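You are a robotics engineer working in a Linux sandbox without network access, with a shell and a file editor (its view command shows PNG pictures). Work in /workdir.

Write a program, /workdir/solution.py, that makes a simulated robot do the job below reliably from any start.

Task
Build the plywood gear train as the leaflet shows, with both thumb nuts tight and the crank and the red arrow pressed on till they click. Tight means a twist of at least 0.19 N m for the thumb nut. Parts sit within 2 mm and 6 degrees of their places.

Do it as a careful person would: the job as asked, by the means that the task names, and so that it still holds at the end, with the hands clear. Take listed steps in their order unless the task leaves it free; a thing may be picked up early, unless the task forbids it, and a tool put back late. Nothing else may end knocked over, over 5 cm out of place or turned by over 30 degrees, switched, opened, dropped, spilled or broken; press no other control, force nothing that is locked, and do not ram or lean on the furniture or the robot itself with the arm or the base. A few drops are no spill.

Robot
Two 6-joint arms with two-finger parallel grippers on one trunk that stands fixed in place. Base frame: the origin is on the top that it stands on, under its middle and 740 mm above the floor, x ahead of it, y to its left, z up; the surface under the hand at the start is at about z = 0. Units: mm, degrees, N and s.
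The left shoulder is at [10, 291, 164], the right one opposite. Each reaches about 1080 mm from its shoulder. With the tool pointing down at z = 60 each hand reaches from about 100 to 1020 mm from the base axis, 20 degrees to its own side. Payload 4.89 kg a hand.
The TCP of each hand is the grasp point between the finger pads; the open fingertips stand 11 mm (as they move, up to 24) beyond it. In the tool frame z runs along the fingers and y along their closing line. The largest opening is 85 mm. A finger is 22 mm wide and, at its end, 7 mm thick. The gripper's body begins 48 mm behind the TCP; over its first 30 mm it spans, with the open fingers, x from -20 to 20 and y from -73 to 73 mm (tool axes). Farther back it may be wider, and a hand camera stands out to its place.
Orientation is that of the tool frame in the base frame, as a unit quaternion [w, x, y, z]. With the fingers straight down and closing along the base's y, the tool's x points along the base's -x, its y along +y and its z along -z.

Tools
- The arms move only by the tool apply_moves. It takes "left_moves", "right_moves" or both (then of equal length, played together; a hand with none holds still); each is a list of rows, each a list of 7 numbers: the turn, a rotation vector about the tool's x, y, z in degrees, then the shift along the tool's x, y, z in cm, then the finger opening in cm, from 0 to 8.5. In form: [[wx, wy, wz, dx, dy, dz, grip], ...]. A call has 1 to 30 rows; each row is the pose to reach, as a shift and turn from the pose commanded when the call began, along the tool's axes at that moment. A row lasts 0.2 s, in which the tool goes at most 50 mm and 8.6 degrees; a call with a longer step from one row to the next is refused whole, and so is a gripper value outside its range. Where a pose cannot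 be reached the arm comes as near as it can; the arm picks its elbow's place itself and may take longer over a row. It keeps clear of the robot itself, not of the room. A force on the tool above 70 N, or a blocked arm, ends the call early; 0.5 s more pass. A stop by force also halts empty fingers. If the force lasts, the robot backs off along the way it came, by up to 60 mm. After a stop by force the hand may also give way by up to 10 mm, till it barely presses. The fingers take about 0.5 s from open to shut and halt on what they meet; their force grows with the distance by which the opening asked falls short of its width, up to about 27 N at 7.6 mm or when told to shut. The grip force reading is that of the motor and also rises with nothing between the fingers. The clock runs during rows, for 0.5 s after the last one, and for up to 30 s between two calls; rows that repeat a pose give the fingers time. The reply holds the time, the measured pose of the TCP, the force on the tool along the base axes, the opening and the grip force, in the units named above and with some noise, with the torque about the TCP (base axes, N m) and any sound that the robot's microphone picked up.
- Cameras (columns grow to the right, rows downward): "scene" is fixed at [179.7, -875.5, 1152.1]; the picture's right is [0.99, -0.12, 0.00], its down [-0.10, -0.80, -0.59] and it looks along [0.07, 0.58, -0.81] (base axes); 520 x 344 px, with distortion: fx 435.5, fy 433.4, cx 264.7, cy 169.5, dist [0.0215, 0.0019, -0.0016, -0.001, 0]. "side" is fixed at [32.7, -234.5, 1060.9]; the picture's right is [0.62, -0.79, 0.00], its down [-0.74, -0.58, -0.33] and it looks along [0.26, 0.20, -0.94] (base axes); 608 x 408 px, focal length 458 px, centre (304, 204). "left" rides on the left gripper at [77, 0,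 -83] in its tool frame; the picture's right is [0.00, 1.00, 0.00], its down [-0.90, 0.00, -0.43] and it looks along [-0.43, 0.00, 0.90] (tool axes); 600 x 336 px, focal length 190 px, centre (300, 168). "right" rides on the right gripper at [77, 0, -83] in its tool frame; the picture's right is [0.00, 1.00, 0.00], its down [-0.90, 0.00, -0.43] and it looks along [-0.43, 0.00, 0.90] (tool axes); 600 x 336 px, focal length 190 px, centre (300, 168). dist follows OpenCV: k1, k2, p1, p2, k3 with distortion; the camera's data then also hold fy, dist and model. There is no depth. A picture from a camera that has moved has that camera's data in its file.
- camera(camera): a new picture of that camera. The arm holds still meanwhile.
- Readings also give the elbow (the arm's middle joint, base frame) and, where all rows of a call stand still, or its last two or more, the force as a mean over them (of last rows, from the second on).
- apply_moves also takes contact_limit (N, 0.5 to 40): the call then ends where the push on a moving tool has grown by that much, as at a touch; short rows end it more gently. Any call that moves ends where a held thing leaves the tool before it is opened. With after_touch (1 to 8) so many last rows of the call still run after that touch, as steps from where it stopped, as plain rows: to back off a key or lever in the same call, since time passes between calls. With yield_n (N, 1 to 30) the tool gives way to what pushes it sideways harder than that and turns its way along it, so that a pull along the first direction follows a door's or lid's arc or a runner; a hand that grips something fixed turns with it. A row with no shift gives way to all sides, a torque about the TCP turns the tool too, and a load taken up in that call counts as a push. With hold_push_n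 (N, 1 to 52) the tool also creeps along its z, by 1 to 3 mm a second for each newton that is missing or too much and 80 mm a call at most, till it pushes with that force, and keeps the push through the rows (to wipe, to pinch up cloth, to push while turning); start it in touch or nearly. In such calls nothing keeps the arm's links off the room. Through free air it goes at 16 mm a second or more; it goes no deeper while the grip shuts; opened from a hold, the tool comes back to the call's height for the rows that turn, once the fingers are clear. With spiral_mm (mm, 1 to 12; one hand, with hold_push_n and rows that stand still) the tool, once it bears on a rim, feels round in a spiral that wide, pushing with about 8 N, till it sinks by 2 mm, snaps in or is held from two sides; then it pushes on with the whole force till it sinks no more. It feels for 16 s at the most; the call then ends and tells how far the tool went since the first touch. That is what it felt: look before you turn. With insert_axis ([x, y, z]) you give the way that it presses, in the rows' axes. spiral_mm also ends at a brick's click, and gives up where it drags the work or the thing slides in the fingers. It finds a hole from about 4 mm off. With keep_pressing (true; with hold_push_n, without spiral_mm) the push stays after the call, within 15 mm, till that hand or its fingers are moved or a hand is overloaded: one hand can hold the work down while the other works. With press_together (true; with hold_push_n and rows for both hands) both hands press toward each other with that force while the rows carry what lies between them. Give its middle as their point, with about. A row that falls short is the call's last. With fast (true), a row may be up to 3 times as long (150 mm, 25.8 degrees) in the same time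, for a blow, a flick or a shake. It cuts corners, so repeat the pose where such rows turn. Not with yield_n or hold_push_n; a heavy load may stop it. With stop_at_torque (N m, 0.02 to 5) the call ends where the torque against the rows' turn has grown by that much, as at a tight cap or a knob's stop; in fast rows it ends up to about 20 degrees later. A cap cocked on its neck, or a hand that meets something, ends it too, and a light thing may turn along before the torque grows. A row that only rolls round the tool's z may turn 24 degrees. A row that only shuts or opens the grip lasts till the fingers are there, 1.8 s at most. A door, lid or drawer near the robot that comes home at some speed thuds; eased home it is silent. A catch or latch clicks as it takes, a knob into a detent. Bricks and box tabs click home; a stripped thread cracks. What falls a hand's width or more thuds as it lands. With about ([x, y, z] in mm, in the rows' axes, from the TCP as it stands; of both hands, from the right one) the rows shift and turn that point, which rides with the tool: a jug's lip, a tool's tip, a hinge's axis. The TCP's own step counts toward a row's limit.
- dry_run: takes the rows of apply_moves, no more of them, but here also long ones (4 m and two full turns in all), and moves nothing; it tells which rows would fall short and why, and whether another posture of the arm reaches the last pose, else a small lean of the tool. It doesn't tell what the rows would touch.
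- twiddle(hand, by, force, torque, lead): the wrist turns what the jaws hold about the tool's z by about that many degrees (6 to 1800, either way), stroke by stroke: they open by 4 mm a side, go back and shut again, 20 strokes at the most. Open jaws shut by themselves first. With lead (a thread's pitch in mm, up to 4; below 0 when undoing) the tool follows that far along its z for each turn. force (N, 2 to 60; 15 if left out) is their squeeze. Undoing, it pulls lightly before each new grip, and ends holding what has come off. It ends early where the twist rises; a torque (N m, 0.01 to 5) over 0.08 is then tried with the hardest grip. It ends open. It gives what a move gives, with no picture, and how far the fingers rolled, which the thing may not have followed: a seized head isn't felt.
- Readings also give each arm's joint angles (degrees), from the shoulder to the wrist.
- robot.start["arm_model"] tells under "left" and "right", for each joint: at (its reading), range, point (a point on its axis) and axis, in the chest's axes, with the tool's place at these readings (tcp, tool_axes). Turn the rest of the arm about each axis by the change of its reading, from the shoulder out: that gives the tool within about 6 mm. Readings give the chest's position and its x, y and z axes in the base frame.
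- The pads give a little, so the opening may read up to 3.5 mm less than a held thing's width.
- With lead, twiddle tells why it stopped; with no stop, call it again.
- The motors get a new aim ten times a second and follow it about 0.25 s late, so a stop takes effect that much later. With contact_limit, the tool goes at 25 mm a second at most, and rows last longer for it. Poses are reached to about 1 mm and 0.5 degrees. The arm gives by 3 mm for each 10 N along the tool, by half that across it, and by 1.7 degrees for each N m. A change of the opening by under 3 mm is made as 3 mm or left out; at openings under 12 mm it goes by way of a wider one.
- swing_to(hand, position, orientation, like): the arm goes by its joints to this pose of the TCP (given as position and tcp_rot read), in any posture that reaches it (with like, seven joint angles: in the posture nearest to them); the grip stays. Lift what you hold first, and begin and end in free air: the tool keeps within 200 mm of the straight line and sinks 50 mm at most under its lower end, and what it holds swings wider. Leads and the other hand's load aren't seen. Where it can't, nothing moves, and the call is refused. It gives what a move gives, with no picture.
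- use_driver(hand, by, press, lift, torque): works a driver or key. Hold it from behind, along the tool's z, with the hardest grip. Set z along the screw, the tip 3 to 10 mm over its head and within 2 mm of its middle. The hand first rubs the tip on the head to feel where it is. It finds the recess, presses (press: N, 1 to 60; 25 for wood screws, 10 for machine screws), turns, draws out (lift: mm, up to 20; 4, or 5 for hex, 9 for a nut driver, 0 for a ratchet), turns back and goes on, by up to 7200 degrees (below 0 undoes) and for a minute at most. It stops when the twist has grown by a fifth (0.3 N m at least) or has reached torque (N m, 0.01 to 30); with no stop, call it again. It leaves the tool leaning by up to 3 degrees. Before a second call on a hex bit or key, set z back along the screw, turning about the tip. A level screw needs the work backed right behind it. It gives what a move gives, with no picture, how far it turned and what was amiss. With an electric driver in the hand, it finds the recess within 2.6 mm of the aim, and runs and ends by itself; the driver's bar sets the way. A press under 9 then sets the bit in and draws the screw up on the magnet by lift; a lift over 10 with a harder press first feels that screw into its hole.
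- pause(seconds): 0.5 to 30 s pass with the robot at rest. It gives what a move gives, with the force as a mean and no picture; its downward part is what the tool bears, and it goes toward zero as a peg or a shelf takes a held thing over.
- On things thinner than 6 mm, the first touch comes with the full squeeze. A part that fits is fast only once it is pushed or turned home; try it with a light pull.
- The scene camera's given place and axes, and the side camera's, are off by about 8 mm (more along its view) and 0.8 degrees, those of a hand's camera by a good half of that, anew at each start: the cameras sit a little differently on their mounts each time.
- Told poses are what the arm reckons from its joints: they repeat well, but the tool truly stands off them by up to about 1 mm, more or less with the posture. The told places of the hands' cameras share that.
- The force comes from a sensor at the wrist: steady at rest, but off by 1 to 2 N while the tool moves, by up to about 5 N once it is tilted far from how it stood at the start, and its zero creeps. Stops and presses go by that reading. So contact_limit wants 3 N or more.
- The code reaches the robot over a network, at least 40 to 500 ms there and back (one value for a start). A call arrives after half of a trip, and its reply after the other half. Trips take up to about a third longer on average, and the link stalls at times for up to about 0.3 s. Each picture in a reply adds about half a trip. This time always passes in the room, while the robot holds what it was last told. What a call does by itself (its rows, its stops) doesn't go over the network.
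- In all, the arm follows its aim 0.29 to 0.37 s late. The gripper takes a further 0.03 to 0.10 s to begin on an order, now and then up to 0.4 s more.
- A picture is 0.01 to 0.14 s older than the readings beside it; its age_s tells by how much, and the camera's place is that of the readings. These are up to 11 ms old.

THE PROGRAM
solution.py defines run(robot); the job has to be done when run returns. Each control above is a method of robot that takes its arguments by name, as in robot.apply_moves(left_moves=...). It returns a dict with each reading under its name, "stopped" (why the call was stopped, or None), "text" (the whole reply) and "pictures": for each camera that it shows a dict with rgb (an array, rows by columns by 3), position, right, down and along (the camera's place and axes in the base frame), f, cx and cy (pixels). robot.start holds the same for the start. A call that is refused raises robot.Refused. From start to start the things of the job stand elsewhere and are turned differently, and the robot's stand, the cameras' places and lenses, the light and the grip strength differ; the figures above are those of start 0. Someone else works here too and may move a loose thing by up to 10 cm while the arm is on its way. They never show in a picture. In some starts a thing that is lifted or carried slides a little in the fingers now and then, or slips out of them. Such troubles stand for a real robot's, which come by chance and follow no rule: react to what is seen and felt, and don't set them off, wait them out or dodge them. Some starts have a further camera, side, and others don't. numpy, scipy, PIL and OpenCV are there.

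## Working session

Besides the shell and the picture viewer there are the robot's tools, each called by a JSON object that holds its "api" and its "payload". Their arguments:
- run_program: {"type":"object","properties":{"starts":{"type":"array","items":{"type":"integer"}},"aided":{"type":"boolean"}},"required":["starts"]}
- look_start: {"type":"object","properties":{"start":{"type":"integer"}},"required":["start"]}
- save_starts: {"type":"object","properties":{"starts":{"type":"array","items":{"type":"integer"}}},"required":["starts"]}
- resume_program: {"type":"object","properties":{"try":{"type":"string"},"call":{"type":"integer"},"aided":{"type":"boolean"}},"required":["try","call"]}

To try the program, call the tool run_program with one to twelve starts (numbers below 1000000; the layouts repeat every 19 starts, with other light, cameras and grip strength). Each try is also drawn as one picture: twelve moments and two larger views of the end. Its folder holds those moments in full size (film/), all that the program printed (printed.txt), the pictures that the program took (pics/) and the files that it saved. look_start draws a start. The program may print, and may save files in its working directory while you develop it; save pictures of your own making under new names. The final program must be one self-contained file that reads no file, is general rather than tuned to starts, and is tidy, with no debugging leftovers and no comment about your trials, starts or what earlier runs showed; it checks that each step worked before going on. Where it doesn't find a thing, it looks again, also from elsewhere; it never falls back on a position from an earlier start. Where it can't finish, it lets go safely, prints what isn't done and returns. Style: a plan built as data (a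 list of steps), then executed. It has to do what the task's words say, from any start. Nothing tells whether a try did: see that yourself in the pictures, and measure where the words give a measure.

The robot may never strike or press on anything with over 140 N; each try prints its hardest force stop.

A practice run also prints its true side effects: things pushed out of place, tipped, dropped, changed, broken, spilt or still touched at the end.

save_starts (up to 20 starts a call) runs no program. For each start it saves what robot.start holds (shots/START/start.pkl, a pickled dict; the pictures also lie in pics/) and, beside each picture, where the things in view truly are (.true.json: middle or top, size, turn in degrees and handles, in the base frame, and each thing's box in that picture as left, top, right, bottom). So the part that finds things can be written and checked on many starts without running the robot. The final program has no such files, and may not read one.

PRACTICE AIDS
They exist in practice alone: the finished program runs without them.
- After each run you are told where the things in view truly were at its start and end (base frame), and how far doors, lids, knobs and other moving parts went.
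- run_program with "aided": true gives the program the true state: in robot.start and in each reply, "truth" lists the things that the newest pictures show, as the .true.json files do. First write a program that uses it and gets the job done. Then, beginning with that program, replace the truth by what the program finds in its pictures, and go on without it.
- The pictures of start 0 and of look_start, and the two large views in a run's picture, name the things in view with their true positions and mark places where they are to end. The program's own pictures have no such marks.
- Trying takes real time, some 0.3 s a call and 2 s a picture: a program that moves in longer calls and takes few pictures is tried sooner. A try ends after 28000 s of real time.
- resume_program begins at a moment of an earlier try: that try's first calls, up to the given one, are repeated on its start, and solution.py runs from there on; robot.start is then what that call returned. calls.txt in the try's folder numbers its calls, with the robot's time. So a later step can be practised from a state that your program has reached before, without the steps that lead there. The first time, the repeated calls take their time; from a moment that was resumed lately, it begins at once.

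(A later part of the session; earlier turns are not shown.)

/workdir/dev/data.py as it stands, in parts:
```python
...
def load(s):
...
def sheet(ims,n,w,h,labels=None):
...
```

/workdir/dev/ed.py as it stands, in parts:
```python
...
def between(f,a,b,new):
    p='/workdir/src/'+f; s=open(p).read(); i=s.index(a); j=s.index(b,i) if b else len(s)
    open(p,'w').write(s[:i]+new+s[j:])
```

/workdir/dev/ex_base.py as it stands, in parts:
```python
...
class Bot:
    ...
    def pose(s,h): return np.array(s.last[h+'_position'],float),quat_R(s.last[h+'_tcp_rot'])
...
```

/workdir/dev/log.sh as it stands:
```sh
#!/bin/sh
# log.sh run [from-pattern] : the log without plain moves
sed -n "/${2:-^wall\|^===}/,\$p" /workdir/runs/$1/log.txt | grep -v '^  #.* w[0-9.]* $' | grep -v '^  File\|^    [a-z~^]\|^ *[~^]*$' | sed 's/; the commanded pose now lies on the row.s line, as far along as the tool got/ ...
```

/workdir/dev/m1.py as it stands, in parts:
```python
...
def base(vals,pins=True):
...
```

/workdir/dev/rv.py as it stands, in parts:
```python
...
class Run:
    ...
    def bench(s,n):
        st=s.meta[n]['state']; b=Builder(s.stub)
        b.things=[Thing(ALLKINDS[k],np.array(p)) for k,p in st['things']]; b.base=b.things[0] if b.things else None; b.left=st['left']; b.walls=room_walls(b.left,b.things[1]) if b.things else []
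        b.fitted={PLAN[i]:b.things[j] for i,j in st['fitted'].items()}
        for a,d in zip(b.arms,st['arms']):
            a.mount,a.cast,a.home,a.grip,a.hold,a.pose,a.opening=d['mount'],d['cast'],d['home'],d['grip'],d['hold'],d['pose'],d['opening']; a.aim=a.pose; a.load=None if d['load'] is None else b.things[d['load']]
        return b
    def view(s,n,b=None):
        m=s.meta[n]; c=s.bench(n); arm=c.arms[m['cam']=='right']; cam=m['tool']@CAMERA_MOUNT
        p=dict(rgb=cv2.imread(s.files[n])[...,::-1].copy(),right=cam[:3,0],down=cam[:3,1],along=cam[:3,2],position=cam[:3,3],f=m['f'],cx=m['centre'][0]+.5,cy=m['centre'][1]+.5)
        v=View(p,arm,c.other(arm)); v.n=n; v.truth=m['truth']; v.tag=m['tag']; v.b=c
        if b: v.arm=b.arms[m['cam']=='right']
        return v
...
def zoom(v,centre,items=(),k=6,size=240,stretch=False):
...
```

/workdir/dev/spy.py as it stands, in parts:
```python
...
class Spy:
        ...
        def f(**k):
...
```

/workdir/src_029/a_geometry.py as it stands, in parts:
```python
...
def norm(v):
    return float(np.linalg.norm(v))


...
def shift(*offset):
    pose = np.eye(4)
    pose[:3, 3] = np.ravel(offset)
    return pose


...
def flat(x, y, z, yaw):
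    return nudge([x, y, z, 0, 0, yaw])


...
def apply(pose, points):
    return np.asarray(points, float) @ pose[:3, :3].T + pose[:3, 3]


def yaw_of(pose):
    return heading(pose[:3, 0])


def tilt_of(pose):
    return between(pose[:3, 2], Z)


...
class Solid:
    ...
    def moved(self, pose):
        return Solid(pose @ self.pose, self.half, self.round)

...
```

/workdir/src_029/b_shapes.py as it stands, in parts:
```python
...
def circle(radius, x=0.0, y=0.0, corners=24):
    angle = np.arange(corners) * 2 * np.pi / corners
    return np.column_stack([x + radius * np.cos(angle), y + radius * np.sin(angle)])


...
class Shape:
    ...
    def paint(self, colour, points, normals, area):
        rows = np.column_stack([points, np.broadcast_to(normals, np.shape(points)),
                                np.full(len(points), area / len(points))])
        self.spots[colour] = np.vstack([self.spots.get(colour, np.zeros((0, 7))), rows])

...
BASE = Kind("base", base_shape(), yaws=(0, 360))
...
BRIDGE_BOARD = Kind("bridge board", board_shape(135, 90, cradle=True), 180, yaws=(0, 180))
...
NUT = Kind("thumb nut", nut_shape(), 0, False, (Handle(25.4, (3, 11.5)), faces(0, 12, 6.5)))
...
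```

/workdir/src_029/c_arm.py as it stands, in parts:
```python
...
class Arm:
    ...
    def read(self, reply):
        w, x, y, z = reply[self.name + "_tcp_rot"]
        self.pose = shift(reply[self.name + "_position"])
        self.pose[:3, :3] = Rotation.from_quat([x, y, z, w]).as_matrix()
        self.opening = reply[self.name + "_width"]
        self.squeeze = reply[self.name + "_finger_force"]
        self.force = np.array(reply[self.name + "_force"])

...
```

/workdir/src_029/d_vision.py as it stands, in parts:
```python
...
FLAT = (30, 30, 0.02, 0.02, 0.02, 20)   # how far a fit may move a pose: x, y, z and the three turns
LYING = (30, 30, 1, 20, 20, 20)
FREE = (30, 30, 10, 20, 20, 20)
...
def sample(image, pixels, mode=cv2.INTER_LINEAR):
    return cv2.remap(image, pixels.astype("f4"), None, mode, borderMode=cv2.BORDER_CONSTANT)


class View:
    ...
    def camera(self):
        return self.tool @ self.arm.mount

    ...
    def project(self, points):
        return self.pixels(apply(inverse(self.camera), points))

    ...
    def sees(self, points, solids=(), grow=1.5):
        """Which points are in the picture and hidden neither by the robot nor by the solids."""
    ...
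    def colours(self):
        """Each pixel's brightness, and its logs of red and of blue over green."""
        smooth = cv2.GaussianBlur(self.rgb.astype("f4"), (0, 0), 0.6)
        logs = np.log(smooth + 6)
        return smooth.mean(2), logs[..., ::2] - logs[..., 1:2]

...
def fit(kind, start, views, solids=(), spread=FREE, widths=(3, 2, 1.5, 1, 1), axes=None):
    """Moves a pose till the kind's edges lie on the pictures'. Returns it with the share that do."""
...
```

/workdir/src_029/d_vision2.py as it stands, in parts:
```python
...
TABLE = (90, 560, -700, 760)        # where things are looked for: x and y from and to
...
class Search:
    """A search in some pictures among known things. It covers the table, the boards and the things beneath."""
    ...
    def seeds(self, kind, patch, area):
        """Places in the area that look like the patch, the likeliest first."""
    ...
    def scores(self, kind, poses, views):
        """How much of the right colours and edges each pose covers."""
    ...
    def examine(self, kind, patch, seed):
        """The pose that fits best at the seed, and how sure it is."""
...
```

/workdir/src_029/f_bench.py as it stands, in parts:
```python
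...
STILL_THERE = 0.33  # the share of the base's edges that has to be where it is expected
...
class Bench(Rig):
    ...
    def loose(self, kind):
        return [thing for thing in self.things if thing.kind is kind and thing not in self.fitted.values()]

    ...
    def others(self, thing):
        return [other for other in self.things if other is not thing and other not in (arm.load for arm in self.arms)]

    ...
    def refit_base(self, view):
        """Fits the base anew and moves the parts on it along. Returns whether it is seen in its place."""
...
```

```bash
cd /workdir; sh dev/log.sh 030_start137 | grep -B14 -A22 "TROUBLE #476" | cut -c1-260; sh dev/log.sh 030_start137 | grep -B8 -A8 "TROUBLE #198" | cut -c1-220;  sh dev/log.sh 030_start132 | grep -B8 -A8 "TROUBLE #166" | cut -c1-220
```

```text
   felt False miss [ 0.7 -0.4  0.4] h 81.4
 load 464 sup 0.54 d [-0.  0. -0.] [-0.  -0.4  0.1] thumb nut c[331.7  246.59  87.49] yaw -137.5 tilt 0.8 ~err[-0.3  0.6 -0.5] yaw 158 tilt 0
 base sup [0.4] d [-0.12  0.79] -0.02 err[-0.9 -9.8 -0. ] yaw -92 tilt 0
  #465 845s  r8 contact=8.0 p[332.4 244.7  95.5] F[-0.1 -1.1 -0.4] T[-0.06 -0.02  0.02] w25.6 stopped in row 8 (right hand): TOUCH
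   felt True miss [ 0.8 -0.3  7.6] h 69.4
 base sup [0.38] d [-0.1  -1.42] 0.03 err[ -1.  -11.2  -0. ] yaw -92 tilt 0
 onpin 468 2.7 thumb nut c[331.08 246.67  70.65] yaw -137.7 tilt 0.0 ~err[-0.9  0.7 -0.3] yaw 160 tilt 34
   sups find_on_pin [0.23, 0.25, 0.17, 0.17] 
 base sup [0.48] d [0.91 3.15] 0.06 err[-0.1 -8.1 -0. ] yaw -92 tilt 0
 base sup [0.49] d [0.   0.05] -0.00 err[-0.1 -8.  -0. ] yaw -92 tilt 0
 onpin 474 None thumb nut c[331.87 249.87  70.65] yaw -137.7 tilt 0.0 ~err[-0.1  3.9 -0.3] yaw 160 tilt 34
   sups find_on_pin [0.14, 0.15, 0.16, 0.15] 
   felt False miss [-0.3 -0.7  0.5] 
  #476 871s twiddle l0 hand=left by=1143.88 torque=0.27 lead=1.0 p[330.9 249.5  92.3] F[ 0.6 -0.6  0.8] T[ 0.13  0.07 -0.03] w17.6 fingers rolled: 0.0 | strokes: 0 | stopped: the jaws are shut, and hold nothing
TROUBLE #476 the thumb nut is not between the fingers
the thumb nut tight on the first post: the thumb nut is not between the fingers
 base sup [0.49] d [0.25 3.9 ] -0.11 err[ 0.2 -3.1 -0. ] yaw -93 tilt 0
 hanging 0.18 [332.66 254.11  57.94] yaw 79 tilt 0.8
 spot 489 0.46 thumb nut c[315.58 248.78  32.71] yaw -101.7 tilt 80.2 ~err[-15.4   1.8 -41.3] yaw -161 tilt 90
 spot 492 0.41 thumb nut c[315.82 248.44  32.71] yaw -102.7 tilt 78.5 ~err[-15.2   1.4 -41.3] yaw -161 tilt 90
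 spot 503 0.31 thumb nut c[331.18 246.3   75.  ] yaw 17.6 tilt 88.7 ~err[ 0.2 -0.7  1. ] yaw -161 tilt 90
 round 4 thumb nut c[331.26 246.3   75.05] yaw 17.9 tilt 88.8 ~err[ 0.3 -0.7  1.1] yaw -161 tilt 90
   sups walk_round [0.36, 0.14, 0.36] 
 move left interim lean 10/50 worth 1.50 width 25 open 41 daring 0 goal [367.12 357.88  23.14] tilt 30
  #508 dry_run every row is in reach
   felt False miss [-0.1 -0.1 -0. ] 
   sups seize [0.4, 0.37] 
 load 514 sup 0.5 d [-0.1  0.4  0.1] [ 0.  -0.6 -0.4] thumb nut c[365.59 360.56 118.53] yaw -175.6 tilt 30.4 ~err[0.6 0.6 0.5] yaw 2 tilt 31
   felt False miss [ 0.6  0.5 -0.2] h 19.2
 spot 520 0.75 thumb nut c[367.38 356.61  22.  ] yaw -68.2 tilt 0.0 ~err[0.4 0.6 0. ] yaw -3 tilt 0
 round 4 thumb nut c[367.28 356.79  22.  ] yaw -65.8 tilt 0.0 ~err[0.3 0.8 0. ] yaw -3 tilt 0
   sups walk_round [0.44, 0.23] 
 move left direct lean 0/0 worth 1.95 width 25 open 41 daring 0 goal [332.02 253.68  62.  ] tilt 0
  #534 dry_run every row is in reach
   felt False miss [ 0.  -0.1  0.3] 
   sups seize [0.46, 0.44] 
 load 540 sup 0.55 d [-0.5  0.3 -0. ] [0.  0.1 0.1] thumb nut c[332.18 253.43 113.32] yaw 117.3 tilt 0.3 ~err[ 1.2 -0.6  0.3] yaw -180 tilt 0
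 onpin 185 0.1 drive pinion c[330.2  209.98  56.18] yaw 87.3 tilt 0.0 ~err[ 1.2 -0.   0.2] yaw -93 tilt 0
   sups find_on_pin [0.62, 0.54, 0.32, 0.32, 0.3, 0.3, 0.26, 0.28] 
 done None local [ 0.02 -0.    0.12] spin -0.4 drive pinion c[330.2  209.98  56.18] yaw 87.3 tilt 0.0 ~err[ 1.2 -0.   0.2] yaw -93 tilt 0
=== step 3 the double gear on the second axle call 186 clock 349.4
 spot 189 1.08 double gear c[221.68 174.92   7.5 ] yaw -43.2 tilt 0.0 ~err[ 0.7 -0.1 -0.5] yaw -43 tilt 0
 move left direct lean 0/0 worth 2.24 width 34 open 50 daring 0 goal [328.45 167.43  21.8 ] tilt 0
  #194 dry_run every row is in reach
   felt False miss [-0.2  0.3  0.1] 
TROUBLE #198 the fingers did not close on the double gear as they should
the double gear on the second axle: the fingers did not close on the double gear as they should
 spot 202 0.85 double gear c[186.91 253.93   7.5 ] yaw -83.3 tilt 0.0 ~err[ 0.9 -0.1 -0.5] yaw -44 tilt 0
 spot 205 0.86 double gear c[186.73 254.07   7.5 ] yaw -83.2 tilt 0.0 ~err[ 0.7  0.1 -0.5] yaw -44 tilt 0
 spot 214 0.86 double gear c[186.44 254.03   7.5 ] yaw -83.4 tilt 0.0 ~err[ 0.4  0.  -0.5] yaw -44 tilt 0
 round 4 double gear c[186.44 254.03   7.51] yaw -83.4 tilt 0.0 ~err[ 0.4  0.  -0.5] yaw -44 tilt 0
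   sups walk_round [0.55] 
 move left direct lean 10/10 worth 1.94 width 34 open 50 daring 0 goal [328.45 167.43  21.8 ] tilt 0
  #220 dry_run every row is in reach
 onpin 153 -0.4 drive pinion c[ 261.75 -115.74   55.67] yaw -112.4 tilt 0.2 ~err[-0.3 -0.7 -0.3] yaw -112 tilt 0
   sups find_on_pin [0.59, 0.53, 0.35, 0.35, 0.31, 0.29, 0.29, 0.3] 
 done None local [ 0.11  0.07 -0.38] spin 0.9 drive pinion c[ 261.75 -115.74   55.67] yaw -112.4 tilt 0.2 ~err[-0.3 -0.7 -0.3] yaw -112 tilt 0
=== step 3 the double gear on the second axle call 154 clock 352.9
 spot 157 1.05 double gear c[235.39 144.07  23.5 ] yaw 110.6 tilt 0.0 ~err[ 0.4  0.1 -0.5] yaw 111 tilt 0
 move left direct lean 0/0 worth 2.24 width 34 open 50 daring 0 goal [278.6  -76.73  21.8 ] tilt 0
  #162 dry_run every row is in reach
   felt False miss [ 0.5  0.3 -0.4] 
TROUBLE #166 the fingers did not close on the double gear as they should
the double gear on the second axle: the fingers did not close on the double gear as they should
 spot 170 1.01 double gear c[301.01 167.45  23.5 ] yaw 86.8 tilt 0.0 ~err[ 0.  -0.6 -0.5] yaw 87 tilt 0
 spot 173 0.97 double gear c[300.93 167.56  23.5 ] yaw 86.8 tilt 0.0 ~err[-0.1 -0.4 -0.5] yaw 87 tilt 0
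 spot 182 0.88 double gear c[300.79 167.9   23.5 ] yaw 86.8 tilt 0.0 ~err[-0.2 -0.1 -0.5] yaw 87 tilt 0
 round 4 double gear c[300.79 167.9   23.5 ] yaw 86.8 tilt 0.0 ~err[-0.2 -0.1 -0.5] yaw 87 tilt 0
   sups walk_round [0.6] 
 move left direct lean 0/0 worth 2.24 width 34 open 50 daring 0 goal [278.6  -76.73  21.8 ] tilt 0
  #187 dry_run every row is in reach
```

```bash
cd /workdir; sh dev/log.sh 030_start137 "=== step 7" | sed -n '1,75p' | grep -v "sups\|dry_run" | cut -c1-200
```

```text
=== step 7 the pillar sleeve on the second post call 341 clock 611.8
 spot 344 0.99 pillar sleeve c[290.33 -96.71  34.  ] yaw -121.8 tilt 0.0 ~err[ 0.3  0.3 -0. ] yaw 27 tilt 0
 move right direct lean 0/0 worth 2.29 width 18 open 34 daring 0 goal [321.77  34.72  20.  ] tilt 0
   felt False miss [ 0.6 -0.2 -0.5] 
DROP the pillar sleeve on the second post 20 at 353
TROUBLE #356 the pillar sleeve slipped out of the fingers
the pillar sleeve on the second post: the pillar sleeve slipped out of the fingers
 spot 361 0.52 pillar sleeve c[305.21  26.21  29.13] yaw 1.2 tilt 92.5 ~err[0.2 0.2 1.1] yaw -2 tilt 90
 spot 364 0.52 pillar sleeve c[305.24  25.66  28.45] yaw -2.5 tilt 89.5 ~err[ 0.2 -0.3  0.5] yaw -2 tilt 90
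 spot 373 0.53 pillar sleeve c[305.11  25.34  28.24] yaw -1.3 tilt 90.1 ~err[ 0.1 -0.7  0.2] yaw -2 tilt 90
 round 4 pillar sleeve c[305.12  25.32  28.2 ] yaw -1.3 tilt 90.1 ~err[ 0.1 -0.7  0.2] yaw -2 tilt 90
 move left interim lean 40/50 worth 0.30 width 18 open 34 daring 0 goal [365. 360.  16.] tilt 0
   felt False miss [-0.4 -0.1  0. ] 
 load 385 sup 0.67 d [0.  0.4 0.1] [-0.  -0.2  0.1] pillar sleeve c[365.18 359.42 124.21] yaw 179.9 tilt 0.3 ~err[0.2 0.4 0.2] yaw -155 tilt 0
  #386 694s  l30 contact=4 p[379.7 346.   55.2] F[ 0.8 -0.9  1.7] T[ 0.07  0.03 -0.04] w16.6 stopped in row 30 (left hand): TOUCH
   felt True miss [ 0.3 -0.1  3. ] h 15.9
 spot 391 0.83 pillar sleeve c[365.57 359.84  34.  ] yaw 179.8 tilt 0.0 ~err[ 0.6 -0.2  0. ] yaw -155 tilt 0
 move left direct lean 0/0 worth 2.29 width 18 open 34 daring 0 goal [321.77  34.72  20.  ] tilt 0
   felt False miss [ 0.4 -0.4  0.4] 
 load 402 sup 0.49 d [-0.3  0.4  0. ] [ 0. -0.  0.] pillar sleeve c[321.    35.68 126.68] yaw -32.6 tilt 0.2 ~err[ 0.  -0.3 -0.3] yaw -8 tilt 1
 base sup [0.61] d [ 0.54 -0.3 ] 0.17 err[0.1 0.2 0. ] yaw -92 tilt 0
   felt False miss [0.1 0.4 0.4] h 81.4
 load 405 sup 0.38 d [-0.1  0.  -0. ] [ 0.  -0.1  0. ] pillar sleeve c[322.69  34.92  99.59] yaw -32.6 tilt 0.2 ~err[-0.3 -0.1 -0.4] yaw -8 tilt 1
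 base sup [0.62] d [-0.26 -0.07] -0.08 err[-0.2  0.2  0. ] yaw -92 tilt 0
  #406 730s  l23 contact=8.0 p[322.8  34.2 107.8] F[0.  0.1 1. ] T[0.02 0.09 0.01] w17.9 stopped in row 7 (left hand): TOUCH
   felt True miss [ 0.2 -0.3 58.3] h 72.3
  #407 737s  l3 hold_pu=8 spiral_=4 insert_=[-0.  0.  1.] p[322.4  34.3  55. ] F[ 0.9 -0.6  1.7] T[0.06 0.08 0.01] w17.9 the left tool went since the first touch: [-0.5, 0.0, -52.7] | stopped in row 3
  #408 738s  l3 contact=8.0 p[322.4  34.3  55. ] F[ 0.9 -0.5  1.5] T[0.04 0.08 0.  ] w17.9 stopped in row 3 (left hand): TOUCH
   felt True miss [0.  0.  5.5] h 19.5
 base sup [0.45] d [-0.12 -0.07] 0.03 err[-0.3  0.1 -0. ] yaw -92 tilt 0
 onpin 411 -0.2 pillar sleeve c[322.03  34.21  37.79] yaw -32.1 tilt 0.1 ~err[ 0.   0.2 -0.2] yaw -8 tilt 0
 done None local [ 0.08 -0.13 -0.21] spin 0.2 pillar sleeve c[322.03  34.21  37.79] yaw -32.1 tilt 0.1 ~err[ 0.   0.2 -0.2] yaw -8 tilt 0
=== step 8 the bridge plate on the sleeves call 412 clock 742.2
 spot 416 1.01 bridge plate c[ 368.4  -152.02   28.  ] yaw -90.9 tilt 0.0 ~err[ 0.4 -0.   0. ] yaw -91 tilt 0
 move right direct lean 0/0 worth 2.26 width 22 open 38 daring 0 goal [326.69 146.09  56.  ] tilt 0
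   felt False miss [-0.6 -0.4  0.9] 
 load 427 sup 0.68 d [-0.1  0.   0. ] [ 0.   0.2 -0.2] bridge plate c[326.2  146.22 111.7 ] yaw -92.0 tilt 0.0 ~err[ 0.2  0.2 -0.3] yaw -92 tilt 0
 base sup [0.67] d [-0.04  0.71] -0.05 err[-0.3  0.8 -0. ] yaw -92 tilt 0
   felt False miss [-0.6 -0.6  0.7] h 98.5
 load 430 sup 0.67 d [0. 0. 0.] [0.  0.1 0. ] bridge plate c[326.1  146.21 101.46] yaw -92.5 tilt 0.1 ~err[ 0.1  0.2 -0.5] yaw -93 tilt 0
 base sup [0.67] d [-0.04 -0.15] -0.02 err[-0.4  0.6 -0. ] yaw -92 tilt 0
  #431 778s  r16 contact=8.0 p[326.7 146.4  77.4] F[-0.2  0.7  1.5] T[-0.05 -0.03  0.03] w22.1 stopped in row 16 (right hand): TOUCH
   felt True miss [0.1 0.3 5.6] h 55.6
 base sup [0.48] d [ -0.5  -11.79] -0.00 err[ -0.9 -11.1  -0. ] yaw -92 tilt 0
 onpin 434 0.1 bridge plate c[326.13 134.9   59.12] yaw -92.5 tilt 0.1 ~err[ -0.9 -11.1   0.1] yaw -93 tilt 0
 done None local [-0.05  0.01  0.12] spin -0.1 bridge plate c[326.13 134.9   59.12] yaw -92.5 tilt 0.1 ~err[ -0.9 -11.1   0.1] yaw -93 tilt 0
=== step 9 the thumb nut tight on the first post call 435 clock 781.7
 spot 438 0.84 thumb nut c[ 199.82 -171.91    6.  ] yaw 111.7 tilt 0.0 ~err[-0.2  0.1 -0. ] yaw 50 tilt 0
 round 4 thumb nut c[ 199.75 -172.21    6.  ] yaw 112.4 tilt 0.0 ~err[-0.2 -0.2  0. ] yaw 50 tilt 0
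 move right direct lean 0/0 worth 1.77 width 25 open 41 daring 0 goal [330.78 246.66  62.  ] tilt 0
   felt False miss [ 0.1 -0.3 -0.2] 
 load 461 sup 0.52 d [-0. -0. -0.] [-0.  -0.4  0. ] thumb nut c[331.78 246.59 114.55] yaw -137.4 tilt 0.4 ~err[-0.2  0.6 -0.5] yaw 158 tilt 0
 base sup [0.42] d [0.11 0.55] -0.04 err[ -0.8 -10.6  -0. ] yaw -92 tilt 0
   felt False miss [ 0.7 -0.4  0.4] h 81.4
 load 464 sup 0.54 d [-0.  0. -0.] [-0.  -0.4  0.1] thumb nut c[331.7  246.59  87.49] yaw -137.5 tilt 0.8 ~err[-0.3  0.6 -0.5] yaw 158 tilt 0
 base sup [0.4] d [-0.12  0.79] -0.02 err[-0.9 -9.8 -0. ] yaw -92 tilt 0
  #465 845s  r8 contact=8.0 p[332.4 244.7  95.5] F[-0.1 -1.1 -0.4] T[-0.06 -0.02  0.02] w25.6 stopped in row 8 (right hand): TOUCH
   felt True miss [ 0.8 -0.3  7.6] h 69.4
 base sup [0.38] d [-0.1  -1.42] 0.03 err[ -1.  -11.2  -0. ] yaw -92 tilt 0
 onpin 468 2.7 thumb nut c[331.08 246.67  70.65] yaw -137.7 tilt 0.0 ~err[-0.9  0.7 -0.3] yaw 160 tilt 34
```

```bash
cd /workdir; cat > dev/u15.py <<'EOF'
exec(open('/workdir/dev/rv.py').read())
import multiprocessing as mp
np.set_printoptions(precision=1,suppress=True)
def old(b,view,level,solids): return fit(BASE, level, [view], solids, FLAT, (5, 3, 2, 1.5, 1, 1))
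def new(b,view,level,solids):
    fits=[fit(BASE, level, [view], solids, FLAT, (5, 3, 2, 1.5, 1, 1))]+[fit(BASE, level@shift(x,0,0), [view], solids, FLAT, (2, 1.5, 1, 1)) for x in (0,-4,4,-8,8)]
    return max(fits,key=lambda r:r[1]-0.008*norm((r[0]-level)[:2,3]))
def one(run):
    R=Run(run); out=[]; rng=np.random.default_rng(1)
    for n,m in R.meta.items():
        tag=[t for t in m['tag'] if t in('line_up','slide_on','screw_down')]
        T=[t for t in m['truth'] if 'base' in t['name']]
        if not tag or not T or 'look_at' in m['tag']: continue
        v=R.view(n); b=v.b; load=v.arm.load
        if load: load.pose=v.tool@v.arm.hold
        solids=[s for t in [*b.fitted.values(),*filter(None,[load])] for s in t.solids()]
        level=flat(*b.base.pose[:2,3],0,yaw_of(b.base.pose)); c=np.array(T[0]['centre'][:2])
        e0=norm(level[:2,3]-c); row=[e0]
        off=level@shift(rng.choice([-1,1])*rng.uniform(4,11),rng.normal(0,1.5),0)
        for start in(level,off):
            for f in(old,new):
                p,s=f(b,v,start,solids); row+=[norm(p[:2,3]-c) if s>STILL_THERE else -norm(start[:2,3]-c),s]
        out.append((run,n,tag[-1],len(b.fitted),*row))
    return out
if __name__=='__main__':
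    runs=[os.path.basename(r) for r in sorted(glob.glob('/workdir/runs/027_*')+glob.glob('/workdir/runs/030_start1[23][247]')+glob.glob('/workdir/runs/019_*'))]
    with mp.Pool(2) as P: rows=sum(P.map(one,runs,1),[])
    pickle.dump(rows,open('/tmp/u15.pkl','wb'))
    A=np.array([r[4:] for r in rows]); print(len(A))
    for k,name in((1,'old'),(3,'new'),(5,'old off'),(7,'new off')): print(name,'rejected',(A[:,k]<0).sum(),'>2',(A[:,k]>2).sum(),'>3',(A[:,k]>3).sum(),'>6',(A[:,k]>6).sum(),'median %.2f'%np.median(A[:,k]))
    for r in rows:
        if max(r[5],r[7])>2.2 or (r[11]>3 and r[2]!='slide_on'): print(r[:4],' '.join('%.2f'%x for x in r[4:]))
EOF
export OMP_NUM_THREADS=1 OPENBLAS_NUM_THREADS=1; timeout 570 python dev/u15.py
```

```text
911
old rejected 2 >2 7 >3 5 >6 5 median 0.55
new rejected 2 >2 3 >3 1 >6 0 median 0.55
old off rejected 112 >2 364 >3 349 >6 244 median 0.86
new off rejected 12 >2 97 >3 86 >6 66 median 0.58
('019_start76', 166, 'line_up', 3) 0.40 0.64 0.63 0.64 0.63 8.43 0.43 8.43 0.43
('019_start76', 287, 'line_up', 8) 0.49 0.45 0.58 0.46 0.58 0.45 0.58 9.36 0.53
('019_start76', 290, 'line_up', 8) 0.45 0.50 0.56 0.50 0.56 10.08 0.49 10.08 0.49
('019_start81', 203, 'line_up', 3) 0.89 1.31 0.61 1.31 0.61 10.61 0.37 10.61 0.37
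('019_start81', 421, 'slide_on', 7) 1.19 2.39 0.36 2.39 0.36 -8.23 0.18 0.96 0.40
('019_start81', 436, 'line_up', 8) 2.39 0.01 0.61 0.01 0.61 10.25 0.56 10.25 0.56
('019_start81', 439, 'line_up', 8) 0.01 0.46 0.57 0.46 0.57 10.13 0.50 10.13 0.51
('019_start83', 190, 'line_up', 3) 0.58 0.76 0.59 0.76 0.59 14.16 0.40 14.16 0.40
('019_start83', 372, 'line_up', 9) 0.53 0.80 0.60 0.80 0.60 -9.95 0.33 3.35 0.42
('019_start85', 162, 'line_up', 3) 0.23 0.12 0.58 0.13 0.58 10.80 0.39 10.80 0.39
('019_start85', 430, 'screw_down', 11) 0.98 0.90 0.58 0.91 0.58 0.91 0.58 8.22 0.54
('019_start88', 160, 'line_up', 3) 0.51 0.66 0.51 0.66 0.51 7.94 0.38 7.94 0.38
('019_start88', 248, 'line_up', 5) 0.76 0.80 0.60 0.80 0.60 9.34 0.50 4.96 0.58
('019_start89', 163, 'line_up', 3) 0.49 0.29 0.61 0.29 0.61 16.67 0.38 16.67 0.38
('019_start89', 219, 'line_up', 5) 0.76 0.44 0.58 0.44 0.58 7.23 0.53 5.34 0.54
('019_start89', 283, 'line_up', 8) 0.99 0.80 0.62 0.81 0.62 0.80 0.62 6.58 0.59
('019_start89', 290, 'slide_on', 8) 0.94 2.19 0.48 2.71 0.48 8.42 0.42 5.89 0.47
('019_start90', 187, 'line_up', 3) 0.49 0.33 0.59 0.33 0.59 3.61 0.38 3.61 0.38
('019_start90', 311, 'line_up', 8) 0.54 0.77 0.56 0.78 0.56 0.77 0.56 8.78 0.51
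('019_start90', 314, 'line_up', 8) 0.77 0.61 0.55 0.62 0.55 9.08 0.53 9.08 0.53
('019_start90', 640, 'line_up', 12) 0.49 0.44 0.64 0.44 0.64 9.89 0.56 9.89 0.56
('019_start91', 214, 'line_up', 3) 0.42 0.28 0.59 0.28 0.59 10.50 0.36 10.50 0.36
('019_start91', 270, 'line_up', 5) 0.28 0.47 0.60 0.47 0.60 10.24 0.51 8.14 0.55
('019_start93', 255, 'line_up', 5) 0.13 0.14 0.56 0.14 0.56 9.11 0.52 9.11 0.52
('019_start93', 322, 'line_up', 8) 0.60 0.60 0.61 0.60 0.61 8.18 0.55 8.18 0.55
('019_start93', 591, 'line_up', 12) 0.68 0.91 0.68 0.91 0.68 6.06 0.55 6.06 0.55
('027_start101', 193, 'line_up', 3) 0.87 1.04 0.61 1.04 0.61 8.80 0.38 8.80 0.38
('027_start101', 381, 'line_up', 9) 0.27 0.18 0.61 0.18 0.61 -10.29 0.26 3.12 0.41
('027_start103', 298, 'line_up', 8) 0.84 0.74 0.63 0.74 0.63 6.87 0.57 7.96 0.56
('027_start105', 176, 'line_up', 3) 1.03 1.07 0.66 1.07 0.66 8.29 0.39 8.29 0.39
('027_start105', 234, 'line_up', 5) 1.22 0.99 0.62 0.99 0.62 11.11 0.51 6.13 0.59
('027_start106', 168, 'line_up', 3) 0.09 1.63 0.59 1.63 0.59 11.57 0.37 11.57 0.37
('027_start106', 402, 'screw_down', 11) 2.32 0.50 0.67 0.50 0.67 3.83 0.52 3.83 0.52
('027_start111', 166, 'line_up', 3) 0.29 0.49 0.61 0.49 0.61 10.46 0.36 10.46 0.36
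('027_start111', 241, 'line_up', 5) 1.20 0.60 0.61 0.60 0.61 6.10 0.55 6.10 0.55
('027_start111', 308, 'line_up', 8) 0.88 0.74 0.57 0.74 0.57 8.51 0.56 8.51 0.56
('027_start111', 311, 'line_up', 8) 0.74 0.75 0.55 0.75 0.55 8.02 0.49 6.01 0.55
('027_start113', 227, 'line_up', 5) 0.99 0.71 0.55 0.71 0.55 9.85 0.50 9.82 0.50
('027_start113', 327, 'line_up', 9) 0.75 0.68 0.67 0.68 0.67 10.26 0.39 4.58 0.51
('027_start113', 346, 'screw_down', 10) 2.48 0.65 0.70 0.65 0.70 11.27 0.49 11.27 0.49
('027_start96', 146, 'line_up', 2) 0.55 0.38 0.56 0.38 0.56 1.04 0.54 3.87 0.52
('027_start96', 176, 'line_up', 3) 0.39 0.70 0.55 0.70 0.55 9.20 0.33 9.20 0.33
('027_start98', 167, 'line_up', 3) 0.60 0.67 0.57 0.67 0.57 13.54 0.35 13.54 0.35
('027_start99', 168, 'line_up', 3) 0.26 0.61 0.62 0.60 0.62 7.22 0.40 7.22 0.40
('027_start99', 298, 'line_up', 8) 0.41 0.50 0.68 0.50 0.68 0.44 0.68 4.33 0.67
('027_start99', 301, 'line_up', 8) 0.50 0.45 0.67 0.52 0.67 10.27 0.60 10.27 0.60
('030_start124', 237, 'line_up', 3) 0.66 0.67 0.45 0.52 0.47 3.97 0.44 3.97 0.44
('030_start124', 292, 'line_up', 5) 0.94 1.46 0.58 1.46 0.58 9.81 0.46 6.09 0.52
('030_start124', 393, 'line_up', 8) 0.77 0.77 0.56 0.77 0.56 9.15 0.50 9.52 0.50
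('030_start124', 456, 'line_up', 9) 0.35 0.71 0.59 0.70 0.59 -10.89 0.29 3.78 0.40
('030_start124', 513, 'screw_down', 11) 0.31 0.57 0.54 0.55 0.54 6.85 0.52 6.85 0.52
('030_start132', 250, 'line_up', 3) 0.17 0.29 0.61 0.29 0.61 10.30 0.39 10.30 0.39
('030_start132', 436, 'line_up', 8) 0.46 0.23 0.59 0.23 0.59 8.81 0.52 9.00 0.52
('030_start132', 521, 'line_up', 9) 0.44 0.61 0.63 0.61 0.63 -10.23 0.31 3.81 0.44
('030_start137', 430, 'line_up', 8) 0.87 0.75 0.67 0.79 0.67 12.57 0.60 12.12 0.60
('030_start137', 434, 'slide_on', 8) 0.75 11.18 0.48 4.74 0.52 5.07 0.52 10.09 0.49
('030_start137', 461, 'line_up', 9) 11.18 10.62 0.42 0.57 0.64 0.57 0.64 0.57 0.64
('030_start137', 464, 'line_up', 9) 10.62 9.85 0.40 0.73 0.61 0.73 0.61 0.73 0.61
('030_start137', 468, 'slide_on', 9) 9.85 11.27 0.38 0.61 0.62 21.38 0.38 21.28 0.38
('030_start137', 474, 'screw_down', 10) 11.27 8.07 0.48 0.50 0.57 0.56 0.62 0.56 0.62
```

```bash
cd /workdir; python - <<'EOF'
s=open('dev/u15.py').read()
s=s.replace("def old(b,view,level,solids): return fit(BASE, level, [view], solids, FLAT, (5, 3, 2, 1.5, 1, 1))","def old(b,view,level,solids): return fit(BASE, level, [view], b.solids(b.base), FLAT, (5, 3, 2, 1.5, 1, 1))")
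a=s.index("def new("); b=s.index("def one(")
s=s[:a]+'''def new(b,view,level,solids):
    solids=b.solids(b.base)
    fits=[fit(BASE, level, [view], solids, FLAT, (5, 3, 2, 1.5, 1, 1))]+[fit(BASE, level@shift(x,0,0), [view], solids, (0.5,0.5,0.02,0.02,0.02,0.5), (2, 1.5, 1, 1)) for x in range(-12,13,3)]
    return max(fits,key=lambda r:r[1]-0.004*norm((r[0]-level)[:2,3]))
'''+s[b:]
s=s.replace("if max(r[5],r[7])>2.2 or (r[11]>3 and r[2]!='slide_on')","if max(r[5],r[7])>2 or min(r[5],r[7])<0")
open('dev/u15.py','w').write(s)
EOF
export OMP_NUM_THREADS=1 OPENBLAS_NUM_THREADS=1; timeout 570 python dev/u15.py
```

```text
911
old rejected 0 >2 5 >3 4 >6 4 median 0.55
new rejected 0 >2 3 >3 1 >6 0 median 0.55
old off rejected 89 >2 380 >3 365 >6 255 median 0.92
new off rejected 8 >2 73 >3 64 >6 46 median 0.61
('019_start81', 421, 'slide_on', 7) 1.19 2.42 0.48 2.42 0.48 -8.23 0.22 0.29 0.49
('019_start89', 290, 'slide_on', 8) 0.94 1.02 0.56 2.40 0.57 11.79 0.54 6.21 0.55
('030_start137', 434, 'slide_on', 8) 0.75 0.77 0.62 3.66 0.64 11.20 0.61 11.20 0.61
('030_start137', 461, 'line_up', 9) 11.18 10.62 0.42 0.64 0.64 0.57 0.64 0.57 0.64
('030_start137', 464, 'line_up', 9) 10.62 9.85 0.40 0.81 0.60 0.73 0.61 0.73 0.61
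('030_start137', 468, 'slide_on', 9) 9.85 9.27 0.39 0.52 0.59 21.40 0.40 21.40 0.40
('030_start137', 474, 'screw_down', 10) 11.27 8.07 0.48 0.59 0.62 0.56 0.62 0.56 0.62
```

```bash
cd /workdir/dev && cat > e4.py <<'EOF'
from ed import *
between('f_bench.py','    def refit_base(self, view):','        if support > STILL_THERE:','''    def refit_base(self, view):
        """Fits the base anew and moves the parts on it along. Returns whether it is seen in its place.
        Its long edges also fit where it is off lengthwise, so other places along it are tried too."""
        level = flat(*self.base.pose[:2, 3], 0, yaw_of(self.base.pose))
        fits = [fit(BASE, level @ shift(x, 0, 0), [view], self.solids(self.base), FLAT, (5, 3, 2, 1.5, 1, 1))
                for x in (0, -5, 5, -10, 10)]
        pose, support = max(fits, key=lambda result: result[1] + 0.06 * (result is fits[0]))
''')
EOF
python e4.py; cd /workdir; cat > dev/u16.py <<'EOF'
exec(open('/workdir/dev/rv.py').read())
R=Run('030_start145'); P=np.array([211,-426,12.]); ims=[];lab=[]
for n,m in R.meta.items():
    if n<700 and ('scan' in m['tag'] or n>660):
        v=R.view(n); u=v.project(P[None])[0]
        if v.sees(P[None])[0] and norm(v.camera[:3,3]-P)<330: ims.append(zoom(v,P,k=6,size=200)); lab.append(n)
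cv2.imwrite('/workdir/v/g1.png',sheet(ims[:24],6,200,200,lab))
EOF
python dev/u16.py; grep -h "thumb nut" runs/019_start88/log.txt | head -12 | cut -c1-160; sh dev/log.sh 030_start145 "spot 673" 200 | head -40
```

```text
 found thumb nut c[ 220.4  -184.64    6.  ] yaw 170.8 tilt 0.0 ~err[0.4 0.4 0. ] yaw -50 tilt 0
 found thumb nut c[ 211.34 -426.28   11.82] yaw 70.5 tilt 64.6 ~err[ 0.3 -0.3 -0.2] yaw 62 tilt 62
=== step 9 the thumb nut tight on the first post call 321 clock 595.2
 spot 324 0.65 thumb nut c[ 219.92 -184.72    6.  ] yaw 171.1 tilt 0.0 ~err[-0.1  0.3 -0. ] yaw -50 tilt 0
 round 4 thumb nut c[ 220.46 -184.8     6.  ] yaw 174.2 tilt 0.0 ~err[0.5 0.2 0. ] yaw -50 tilt 0
 load 344 sup 0.52 d [-0.   0.1  0. ] [0.  0.5 0. ] thumb nut c[421.12  19.03 113.78] yaw -169.1 tilt 0.5 ~err[ 0.1  0.  -0.2] yaw -34 tilt 0
 load 347 sup 0.45 d [-0.1 -0.   0. ] [0.  0.2 0.1] thumb nut c[421.49  19.21  87.09] yaw -169.1 tilt 0.0 ~err[0.5 0.2 0.1] yaw -34 tilt 1
 onpin 351 5.7 thumb nut c[421.48  19.21  73.74] yaw -168.8 tilt 0.1 ~err[ 0.5  0.2 -0.3] yaw -34 tilt 0
 onpin 356 5.9 thumb nut c[421.2   18.84  73.88] yaw -168.8 tilt 0.1 ~err[ 0.2 -0.2 -0.1] yaw -34 tilt 0
 onpin 362 0.1 thumb nut c[421.53  19.11  68.12] yaw -168.8 tilt 0.2 ~err[0.5 0.1 0.1] yaw -50 tilt 0
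 done None local [-0.08  0.17  0.12] spin -0.0 thumb nut c[421.53  19.11  68.12] yaw -168.8 tilt 0.2 ~err[0.5 0.1 0.1] yaw -50 tilt 0
=== step 10 the thumb nut tight on the second post call 363 clock 815.6
 spot 673 0.32 thumb nut c[ 210.78 -425.84   12.88] yaw -67.8 tilt 62.7 ~err[-0.2  0.2  0.9] yaw 62 tilt 62
 spot 682 0.32 thumb nut c[ 210.79 -425.83   13.09] yaw -64.5 tilt 62.6 ~err[-0.2  0.2  1.1] yaw 62 tilt 62
 round 4 thumb nut c[ 210.77 -425.84   14.58] yaw -64.2 tilt 63.0 ~err[-0.2  0.2  2.6] yaw 62 tilt 62
   sups walk_round [0.3, 0.22] 
 move right interim lean 34/61 worth 0.20 width 25 open 41 daring 0 goal [ 337.12 -207.88    4.13] tilt 30
  #687 dry_run every row is in reach
   felt False miss [-0.2 -0.5  0.2] 
   sups seize [0.33, 0.3] 
 load 693 sup 0.44 d [0.4 0.2 0.1] [ 0.  -0.7 -0.3] thumb nut c[ 334.5  -209.78   99.43] yaw -4.1 tilt 30.6 ~err[0.5 1.2 1.4] yaw 86 tilt 30
  #694 1618s  r30 contact=4 p[ 339.7 -198.1   28.1] F[0.5 2.3 1.1] T[-0.18 -0.02  0.1 ] w25.6 stopped in row 30 (right hand): TOUCH
   felt True miss [0.  0.2 3.7] h 4.0
 spot 699 0.74 thumb nut c[ 338.32 -209.64    6.  ] yaw -174.8 tilt 0.0 ~err[ 0.3  0.4 -0. ] yaw 84 tilt 0
 round 4 thumb nut c[ 338.24 -209.83    6.  ] yaw -173.1 tilt 0.0 ~err[0.2 0.2 0. ] yaw 84 tilt 0
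   sups walk_round [0.43, 0.21] 
 move right direct lean 0/0 worth 2.02 width 25 open 41 daring 0 goal [220.24 -79.63  62.  ] tilt 0
  #713 dry_run every row is in reach
   felt False miss [-0.1  0.6  0.1] 
   sups seize [0.6, 0.48] 
 load 719 sup 0.46 d [-0.3 -0.   0. ] [ 0.  -0.2 -0. ] thumb nut c[220.16 -79.86 113.88] yaw 115.9 tilt 0.1 ~err[ 0.2  0.1 -0.1] yaw 13 tilt 0
 base sup [0.57] d [-0.28 -0.11] 0.11 err[-0.3 -0.1 -0. ] yaw -154 tilt 0
   felt False miss [0.2 0.  0.3] h 81.3
 load 722 sup 0.5 d [ 0.1  0.1 -0. ] [ 0.  -0.4 -0. ] thumb nut c[220.04 -79.89  87.3 ] yaw 115.9 tilt 0.5 ~err[0.  0.1 0.3] yaw 13 tilt 0
 base sup [0.57] d [-0.19 -0.01] 0.12 err[-0.5 -0.1 -0. ] yaw -154 tilt 0
  #723 1672s  r7 contact=8.0 p[220.8 -80.5  94.4] F[-0.1  0.6  1.4] T[-0.08 -0.04  0.07] w25.2 stopped in row 7 (right hand): TOUCH
   felt True miss [ 0.2 -0.4  5.9] h 67.7
 base sup [0.55] d [ 0.08 -0.09] 0.16 err[-0.4  0.8 -0. ] yaw -154 tilt 0
 onpin 726 5.8 thumb nut c[220.22 -80.52  73.83] yaw 116.2 tilt 0.1 ~err[ 0.2  0.5 -0.2] yaw 13 tilt 0
   sups find_on_pin [0.11, 0.43, 0.43, 0.43] 
 base sup [0.56] d [ 0.09 -0.49] -0.14 err[-0.3  0.3 -0. ] yaw -154 tilt 0
 base sup [0.56] d [0. 0.] 0.00 err[-0.3  0.3 -0. ] yaw -154 tilt 0
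 onpin 731 5.7 thumb nut c[220.08 -80.71  73.68] yaw 115.9 tilt 0.1 ~err[ 0.1  0.3 -0.3] yaw 13 tilt 0
   sups find_on_pin [0.37, 0.38, 0.38, 0.38] 
   felt False miss [ 0.1 -0.   0.2] 
  #733 1751s twiddle r0 hand=right by=1440.0 torque=0.27 lead=1.0 p[220.4 -81.7  90.9] F[ 0.3  0.5 -0.1] T[-0.06  0.05  0.05] w38.4 fingers rolled: 1060.0 | strokes: 7
  #734 1812s twiddle r0 hand=right by=784.05 torque=0.27 lead=1.0 p[220.1 -81.6  88.7] F[-0.3  0.6 -0.3] T[-0.09 -0.03  0.04] w38.4 fingers rolled: 784.0 | strokes: 6
  #735 1851s twiddle r0 hand=right by=360.0 torque=0.27 lead=0.05 p[220.7 -82.   87.6] F[ 0.3  0.7 -0.5] T[-0.1   0.06  0.05] w38.0 fingers rolled: 360.0 | strokes: 5
  #736 1866s twiddle r0 hand=right by=360.0 torque=0.27 lead=0.05 p[220.4 -82.1  87.3] F[-0.6  0.5 -0.3] T[-0.08 -0.07  0.05] w39.6 fingers rolled: 43.0 | strokes: 2 | stopped: the twist at the wrist 
 base sup [0.58] d [-0.02 -1.11] 0.31 err[-0.3  0.2 -0. ] yaw -154 tilt 0
 onpin 738 0.0 thumb nut c[220.26 -82.48  68.04] yaw 116.3 tilt 0.1 ~err[0.3 0.5 0. ] yaw 0 tilt 0
   sups find_on_pin [0.44, 0.44, 0.16, 0.14] 
```

View /workdir/v/g1.png

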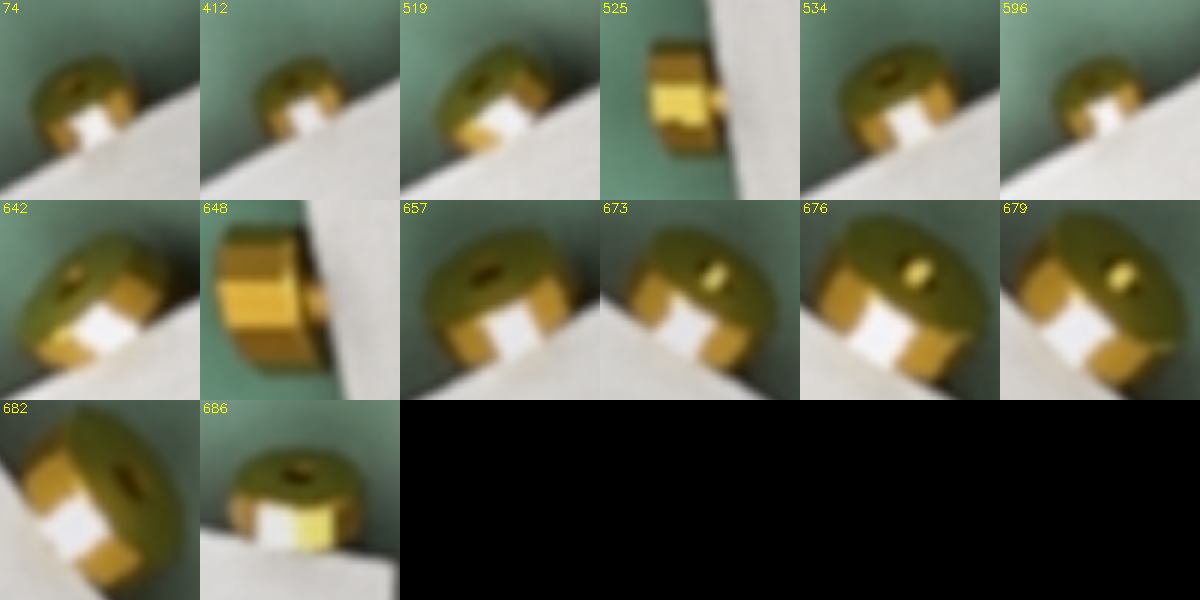

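```bash
cd /workdir; cat > dev/u17.py <<'EOF'
exec(open('/workdir/dev/rv.py').read())
np.set_printoptions(precision=2,suppress=True)
for run,n in(('030_start145',679),('030_start145',657),('030_start145',534),('019_start88',None)):
    R=Run(run)
    if n is None: n=[k for k,m in R.meta.items() if 'look_round' in m['tag'] and k>363][1]
    v=R.view(n); b=R.bench(682 if '145' in run else n); nut=min(b.loose(NUT),key=lambda t:norm(t.middle-(211,-426,12)))
    pts=apply(nut.pose,np.column_stack([circle(8,corners=8),np.full(8,12.)])); l,c=v.colours(); u=v.project(pts)[None]
    print(run,n,'cast',v.arm.cast,'light',sample(l,u)[0].round(),'\n',(sample(c,u)[0]-v.arm.cast).T,sample(v.paint('brass'),u)[0])
R=Run('030_start145')
for lo,hi in((0,90),(375,425),(497,547),(559,609)):
    ns=[n for n in R.meta if lo<=n<=hi]; b=R.bench(682); vs=[R.view(n,b) for n in ns]
    S=Search(vs,[t for t in b.things if t not in b.loose(NUT)])
    print(lo,[(s[:2].round().tolist(),round(S.examine(NUT,NUT.patches[0],s)[1],2)) for s in S.seeds(NUT,NUT.patches[0],TABLE)],'true seed',S.examine(NUT,NUT.patches[0],np.array([211,-426,10.]))[1])
EOF
export OMP_NUM_THREADS=1 OPENBLAS_NUM_THREADS=1; timeout 570 python dev/u17.py; ls dev
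```

```text
030_start145 679 cast [ 0.05 -0.07] light [55. 72. 55. 49. 50. 50. 48. 50.] 
 [[ 0.01  0.1   0.01 -0.07 -0.1  -0.1  -0.09 -0.07]
 [-1.12 -1.13 -1.12 -0.99 -0.75 -0.71 -0.83 -0.99]] [0.61 0.92 0.6  0.49 0.77 0.83 0.67 0.48]
030_start145 657 cast [ 0.05 -0.07] light [59. 72. 56. 50. 50. 51. 50. 52.] 
 [[ 0.01  0.07 -0.01 -0.09 -0.1  -0.09 -0.1  -0.07]
 [-1.15 -0.98 -1.15 -1.01 -0.77 -0.71 -0.82 -1.02]] [0.58 0.97 0.5  0.4  0.73 0.87 0.67 0.45]
030_start145 534 cast [ 0.05 -0.07] light [64. 81. 59. 52. 51. 54. 54. 56.] 
 [[ 0.03  0.04  0.03 -0.07 -0.11 -0.07 -0.1  -0.06]
 [-1.1  -0.69 -1.16 -0.93 -0.71 -0.66 -0.74 -0.97]] [0.73 1.   0.65 0.62 0.8  0.95 0.8  0.56]
019_start88 372 cast [ 0.1  -0.11] light [47. 48. 48. 46. 48. 48. 47. 46.] 
 [[-0.1  -0.11 -0.11 -0.12 -0.12 -0.1  -0.05  0.  ]
 [-1.07 -0.94 -0.84 -0.84 -0.88 -0.98 -1.13 -1.29]] [0.3  0.44 0.58 0.56 0.48 0.42 0.36 0.31]
0 [([222.0, -182.0], np.float64(0.74)), ([208.0, -425.0], np.float64(0.23)), ([360.0, 202.0], np.float64(0.16)), ([372.0, 392.0], np.float64(0.18)), ([390.0, 388.0], np.float64(0.16)), ([370.0, -472.0], np.float64(0.09)), ([372.0, -425.0], np.float64(0.08)), ([375.0, -385.0], np.float64(0.09)), ([228.0, 402.0], np.float64(0.21)), ([375.0, -342.0], np.float64(0.09))] true seed 0.24086660049116307
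375 [([225.0, -182.0], np.float64(0.79)), ([208.0, -425.0], np.float64(0.23)), ([440.0, 38.0], np.float64(0.0))] true seed 0.22131243288864708
497 [([208.0, -422.0], np.float64(0.31))] true seed 0.30960537867640503
559 [([208.0, -425.0], np.float64(0.2))] true seed 0.200237668040508
build.py
c1.py
c2.py
c3.py
c4.py
c5.py
c6.py
c7.py
c8.py
c9.py
colours.pkl
crops.py
d1.py
data.py
e1.py
e2.py
e3.py
e30.py
e4.py
e5.py
e6.py
e7.py
ed.py
ex_base.py
f1.py
fake.py
g1.py
k1.py
k2.py
k3.py
k4.py
leaf.py
log.sh
m1.py
m2.py
m3.py
m4.py
mk.py
mounts.pkl
n1.py
p1.py
poses.pkl
q1.py
q10.py
q2.py
q3.py
q4.py
q5.py
q6.py
q7.py
q8.py
q9.py
r1.py
rv.py
s1.py
s2.py
s3.py
s4.py
shape0.py
spy.py
t1.py
t2.py
t3.py
t4.py
t5.py
truths.py
u1.py
u10.py
u11.py
u12.py
u13.py
u14.py
u15.py
u16.py
u17.py
u2.py
u3.py
u4.py
u5.py
u6.py
u7.py
u8.py
u9.py
up.py
v1.py
v2.py
v3.py
v4.py
x_drop.py
x_dry.py
x_dry2.py
x_torque.py
```

```bash
cd /workdir; cat > dev/u18.py <<'EOF'
exec(open('/workdir/dev/rv.py').read())
np.set_printoptions(precision=2,suppress=True)
R=Run('030_start145'); b=R.bench(686); nut=min(b.loose(NUT),key=lambda t:norm(t.middle-(211,-426,12))); ims=[]
board=b.loose(BRIDGE_BOARD)[0].solids()[0].moved(shift(0,0,-3))
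for ns in([673],[676,679,682],[519,525,534],[642,648,657]):
    vs=[R.view(n,b) for n in ns]; S=Search(vs,b.others(nut))
    for extra in([],[board]):
        S.solids=S.solids+extra
        pose,sure=S.examine(NUT,NUT.patches[0],np.array([209,-425,10.]))
        _,sup=fit(NUT,pose,vs,S.solids,LYING,(1,))
        p2,sup2=fit(NUT,pose,vs,S.solids,FREE,(2,1.5,1,1))
        print(ns,len(extra),'sure %.2f sup %.2f score %.2f'%(sure,sup,S.scores(NUT,pose[None],vs)[0]),apply(pose,NUT.middle),tilt_of(pose),'free %.2f'%sup2,apply(p2,NUT.middle),tilt_of(p2))
    ims+=[zoom(v,nut.middle,[(NUT,pose)],k=8,size=300) for v in vs]
cv2.imwrite('/workdir/v/g1.png',sheet(ims[:8],4,300,300))
EOF
export OMP_NUM_THREADS=1 OPENBLAS_NUM_THREADS=1; timeout 570 python dev/u18.py
```

```text
[673] 0 sure 0.31 sup 0.26 score 0.31 [ 208.8  -425.82   12.82] 60.9295341054152 free 0.25 [ 209.19 -425.76   14.83] 57.93436962684515
[673] 1 sure 0.33 sup 0.28 score 0.32 [ 208.35 -425.63   12.81] 64.65275836705865 free 0.28 [ 208.4  -425.62   11.52] 64.2993173829592
[676, 679, 682] 0 sure 0.31 sup 0.24 score 0.33 [ 209.61 -425.62   13.05] 56.83297209962488 free 0.25 [ 209.63 -425.58   17.42] 57.315992060243424
[676, 679, 682] 1 sure 0.33 sup 0.28 score 0.27 [ 208.62 -425.68   12.26] 63.74176745743956 free 0.28 [ 208.52 -425.74    9.41] 64.16865681518966
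[519, 525, 534] 0 sure 0.31 sup 0.27 score 0.24 [ 210.46 -426.23   12.1 ] 63.04081817807111 free 0.27 [ 210.41 -426.26   11.92] 63.229056498625184
[519, 525, 534] 1 sure 0.28 sup 0.23 score 0.26 [ 208.29 -426.24   12.91] 117.30222305698723 free 0.23 [ 208.15 -426.31   12.5 ] 116.74486989438503
[642, 648, 657] 0 sure 0.33 sup 0.28 score 0.26 [ 210.74 -426.05   12.88] 60.49038964351978 free 0.28 [ 210.74 -426.04   12.93] 60.55797430922289
[642, 648, 657] 1 sure 0.34 sup 0.29 score 0.25 [ 210.74 -426.1    12.58] 61.37364255303522 free 0.30 [ 210.73 -426.09   12.58] 61.42515980083344
```

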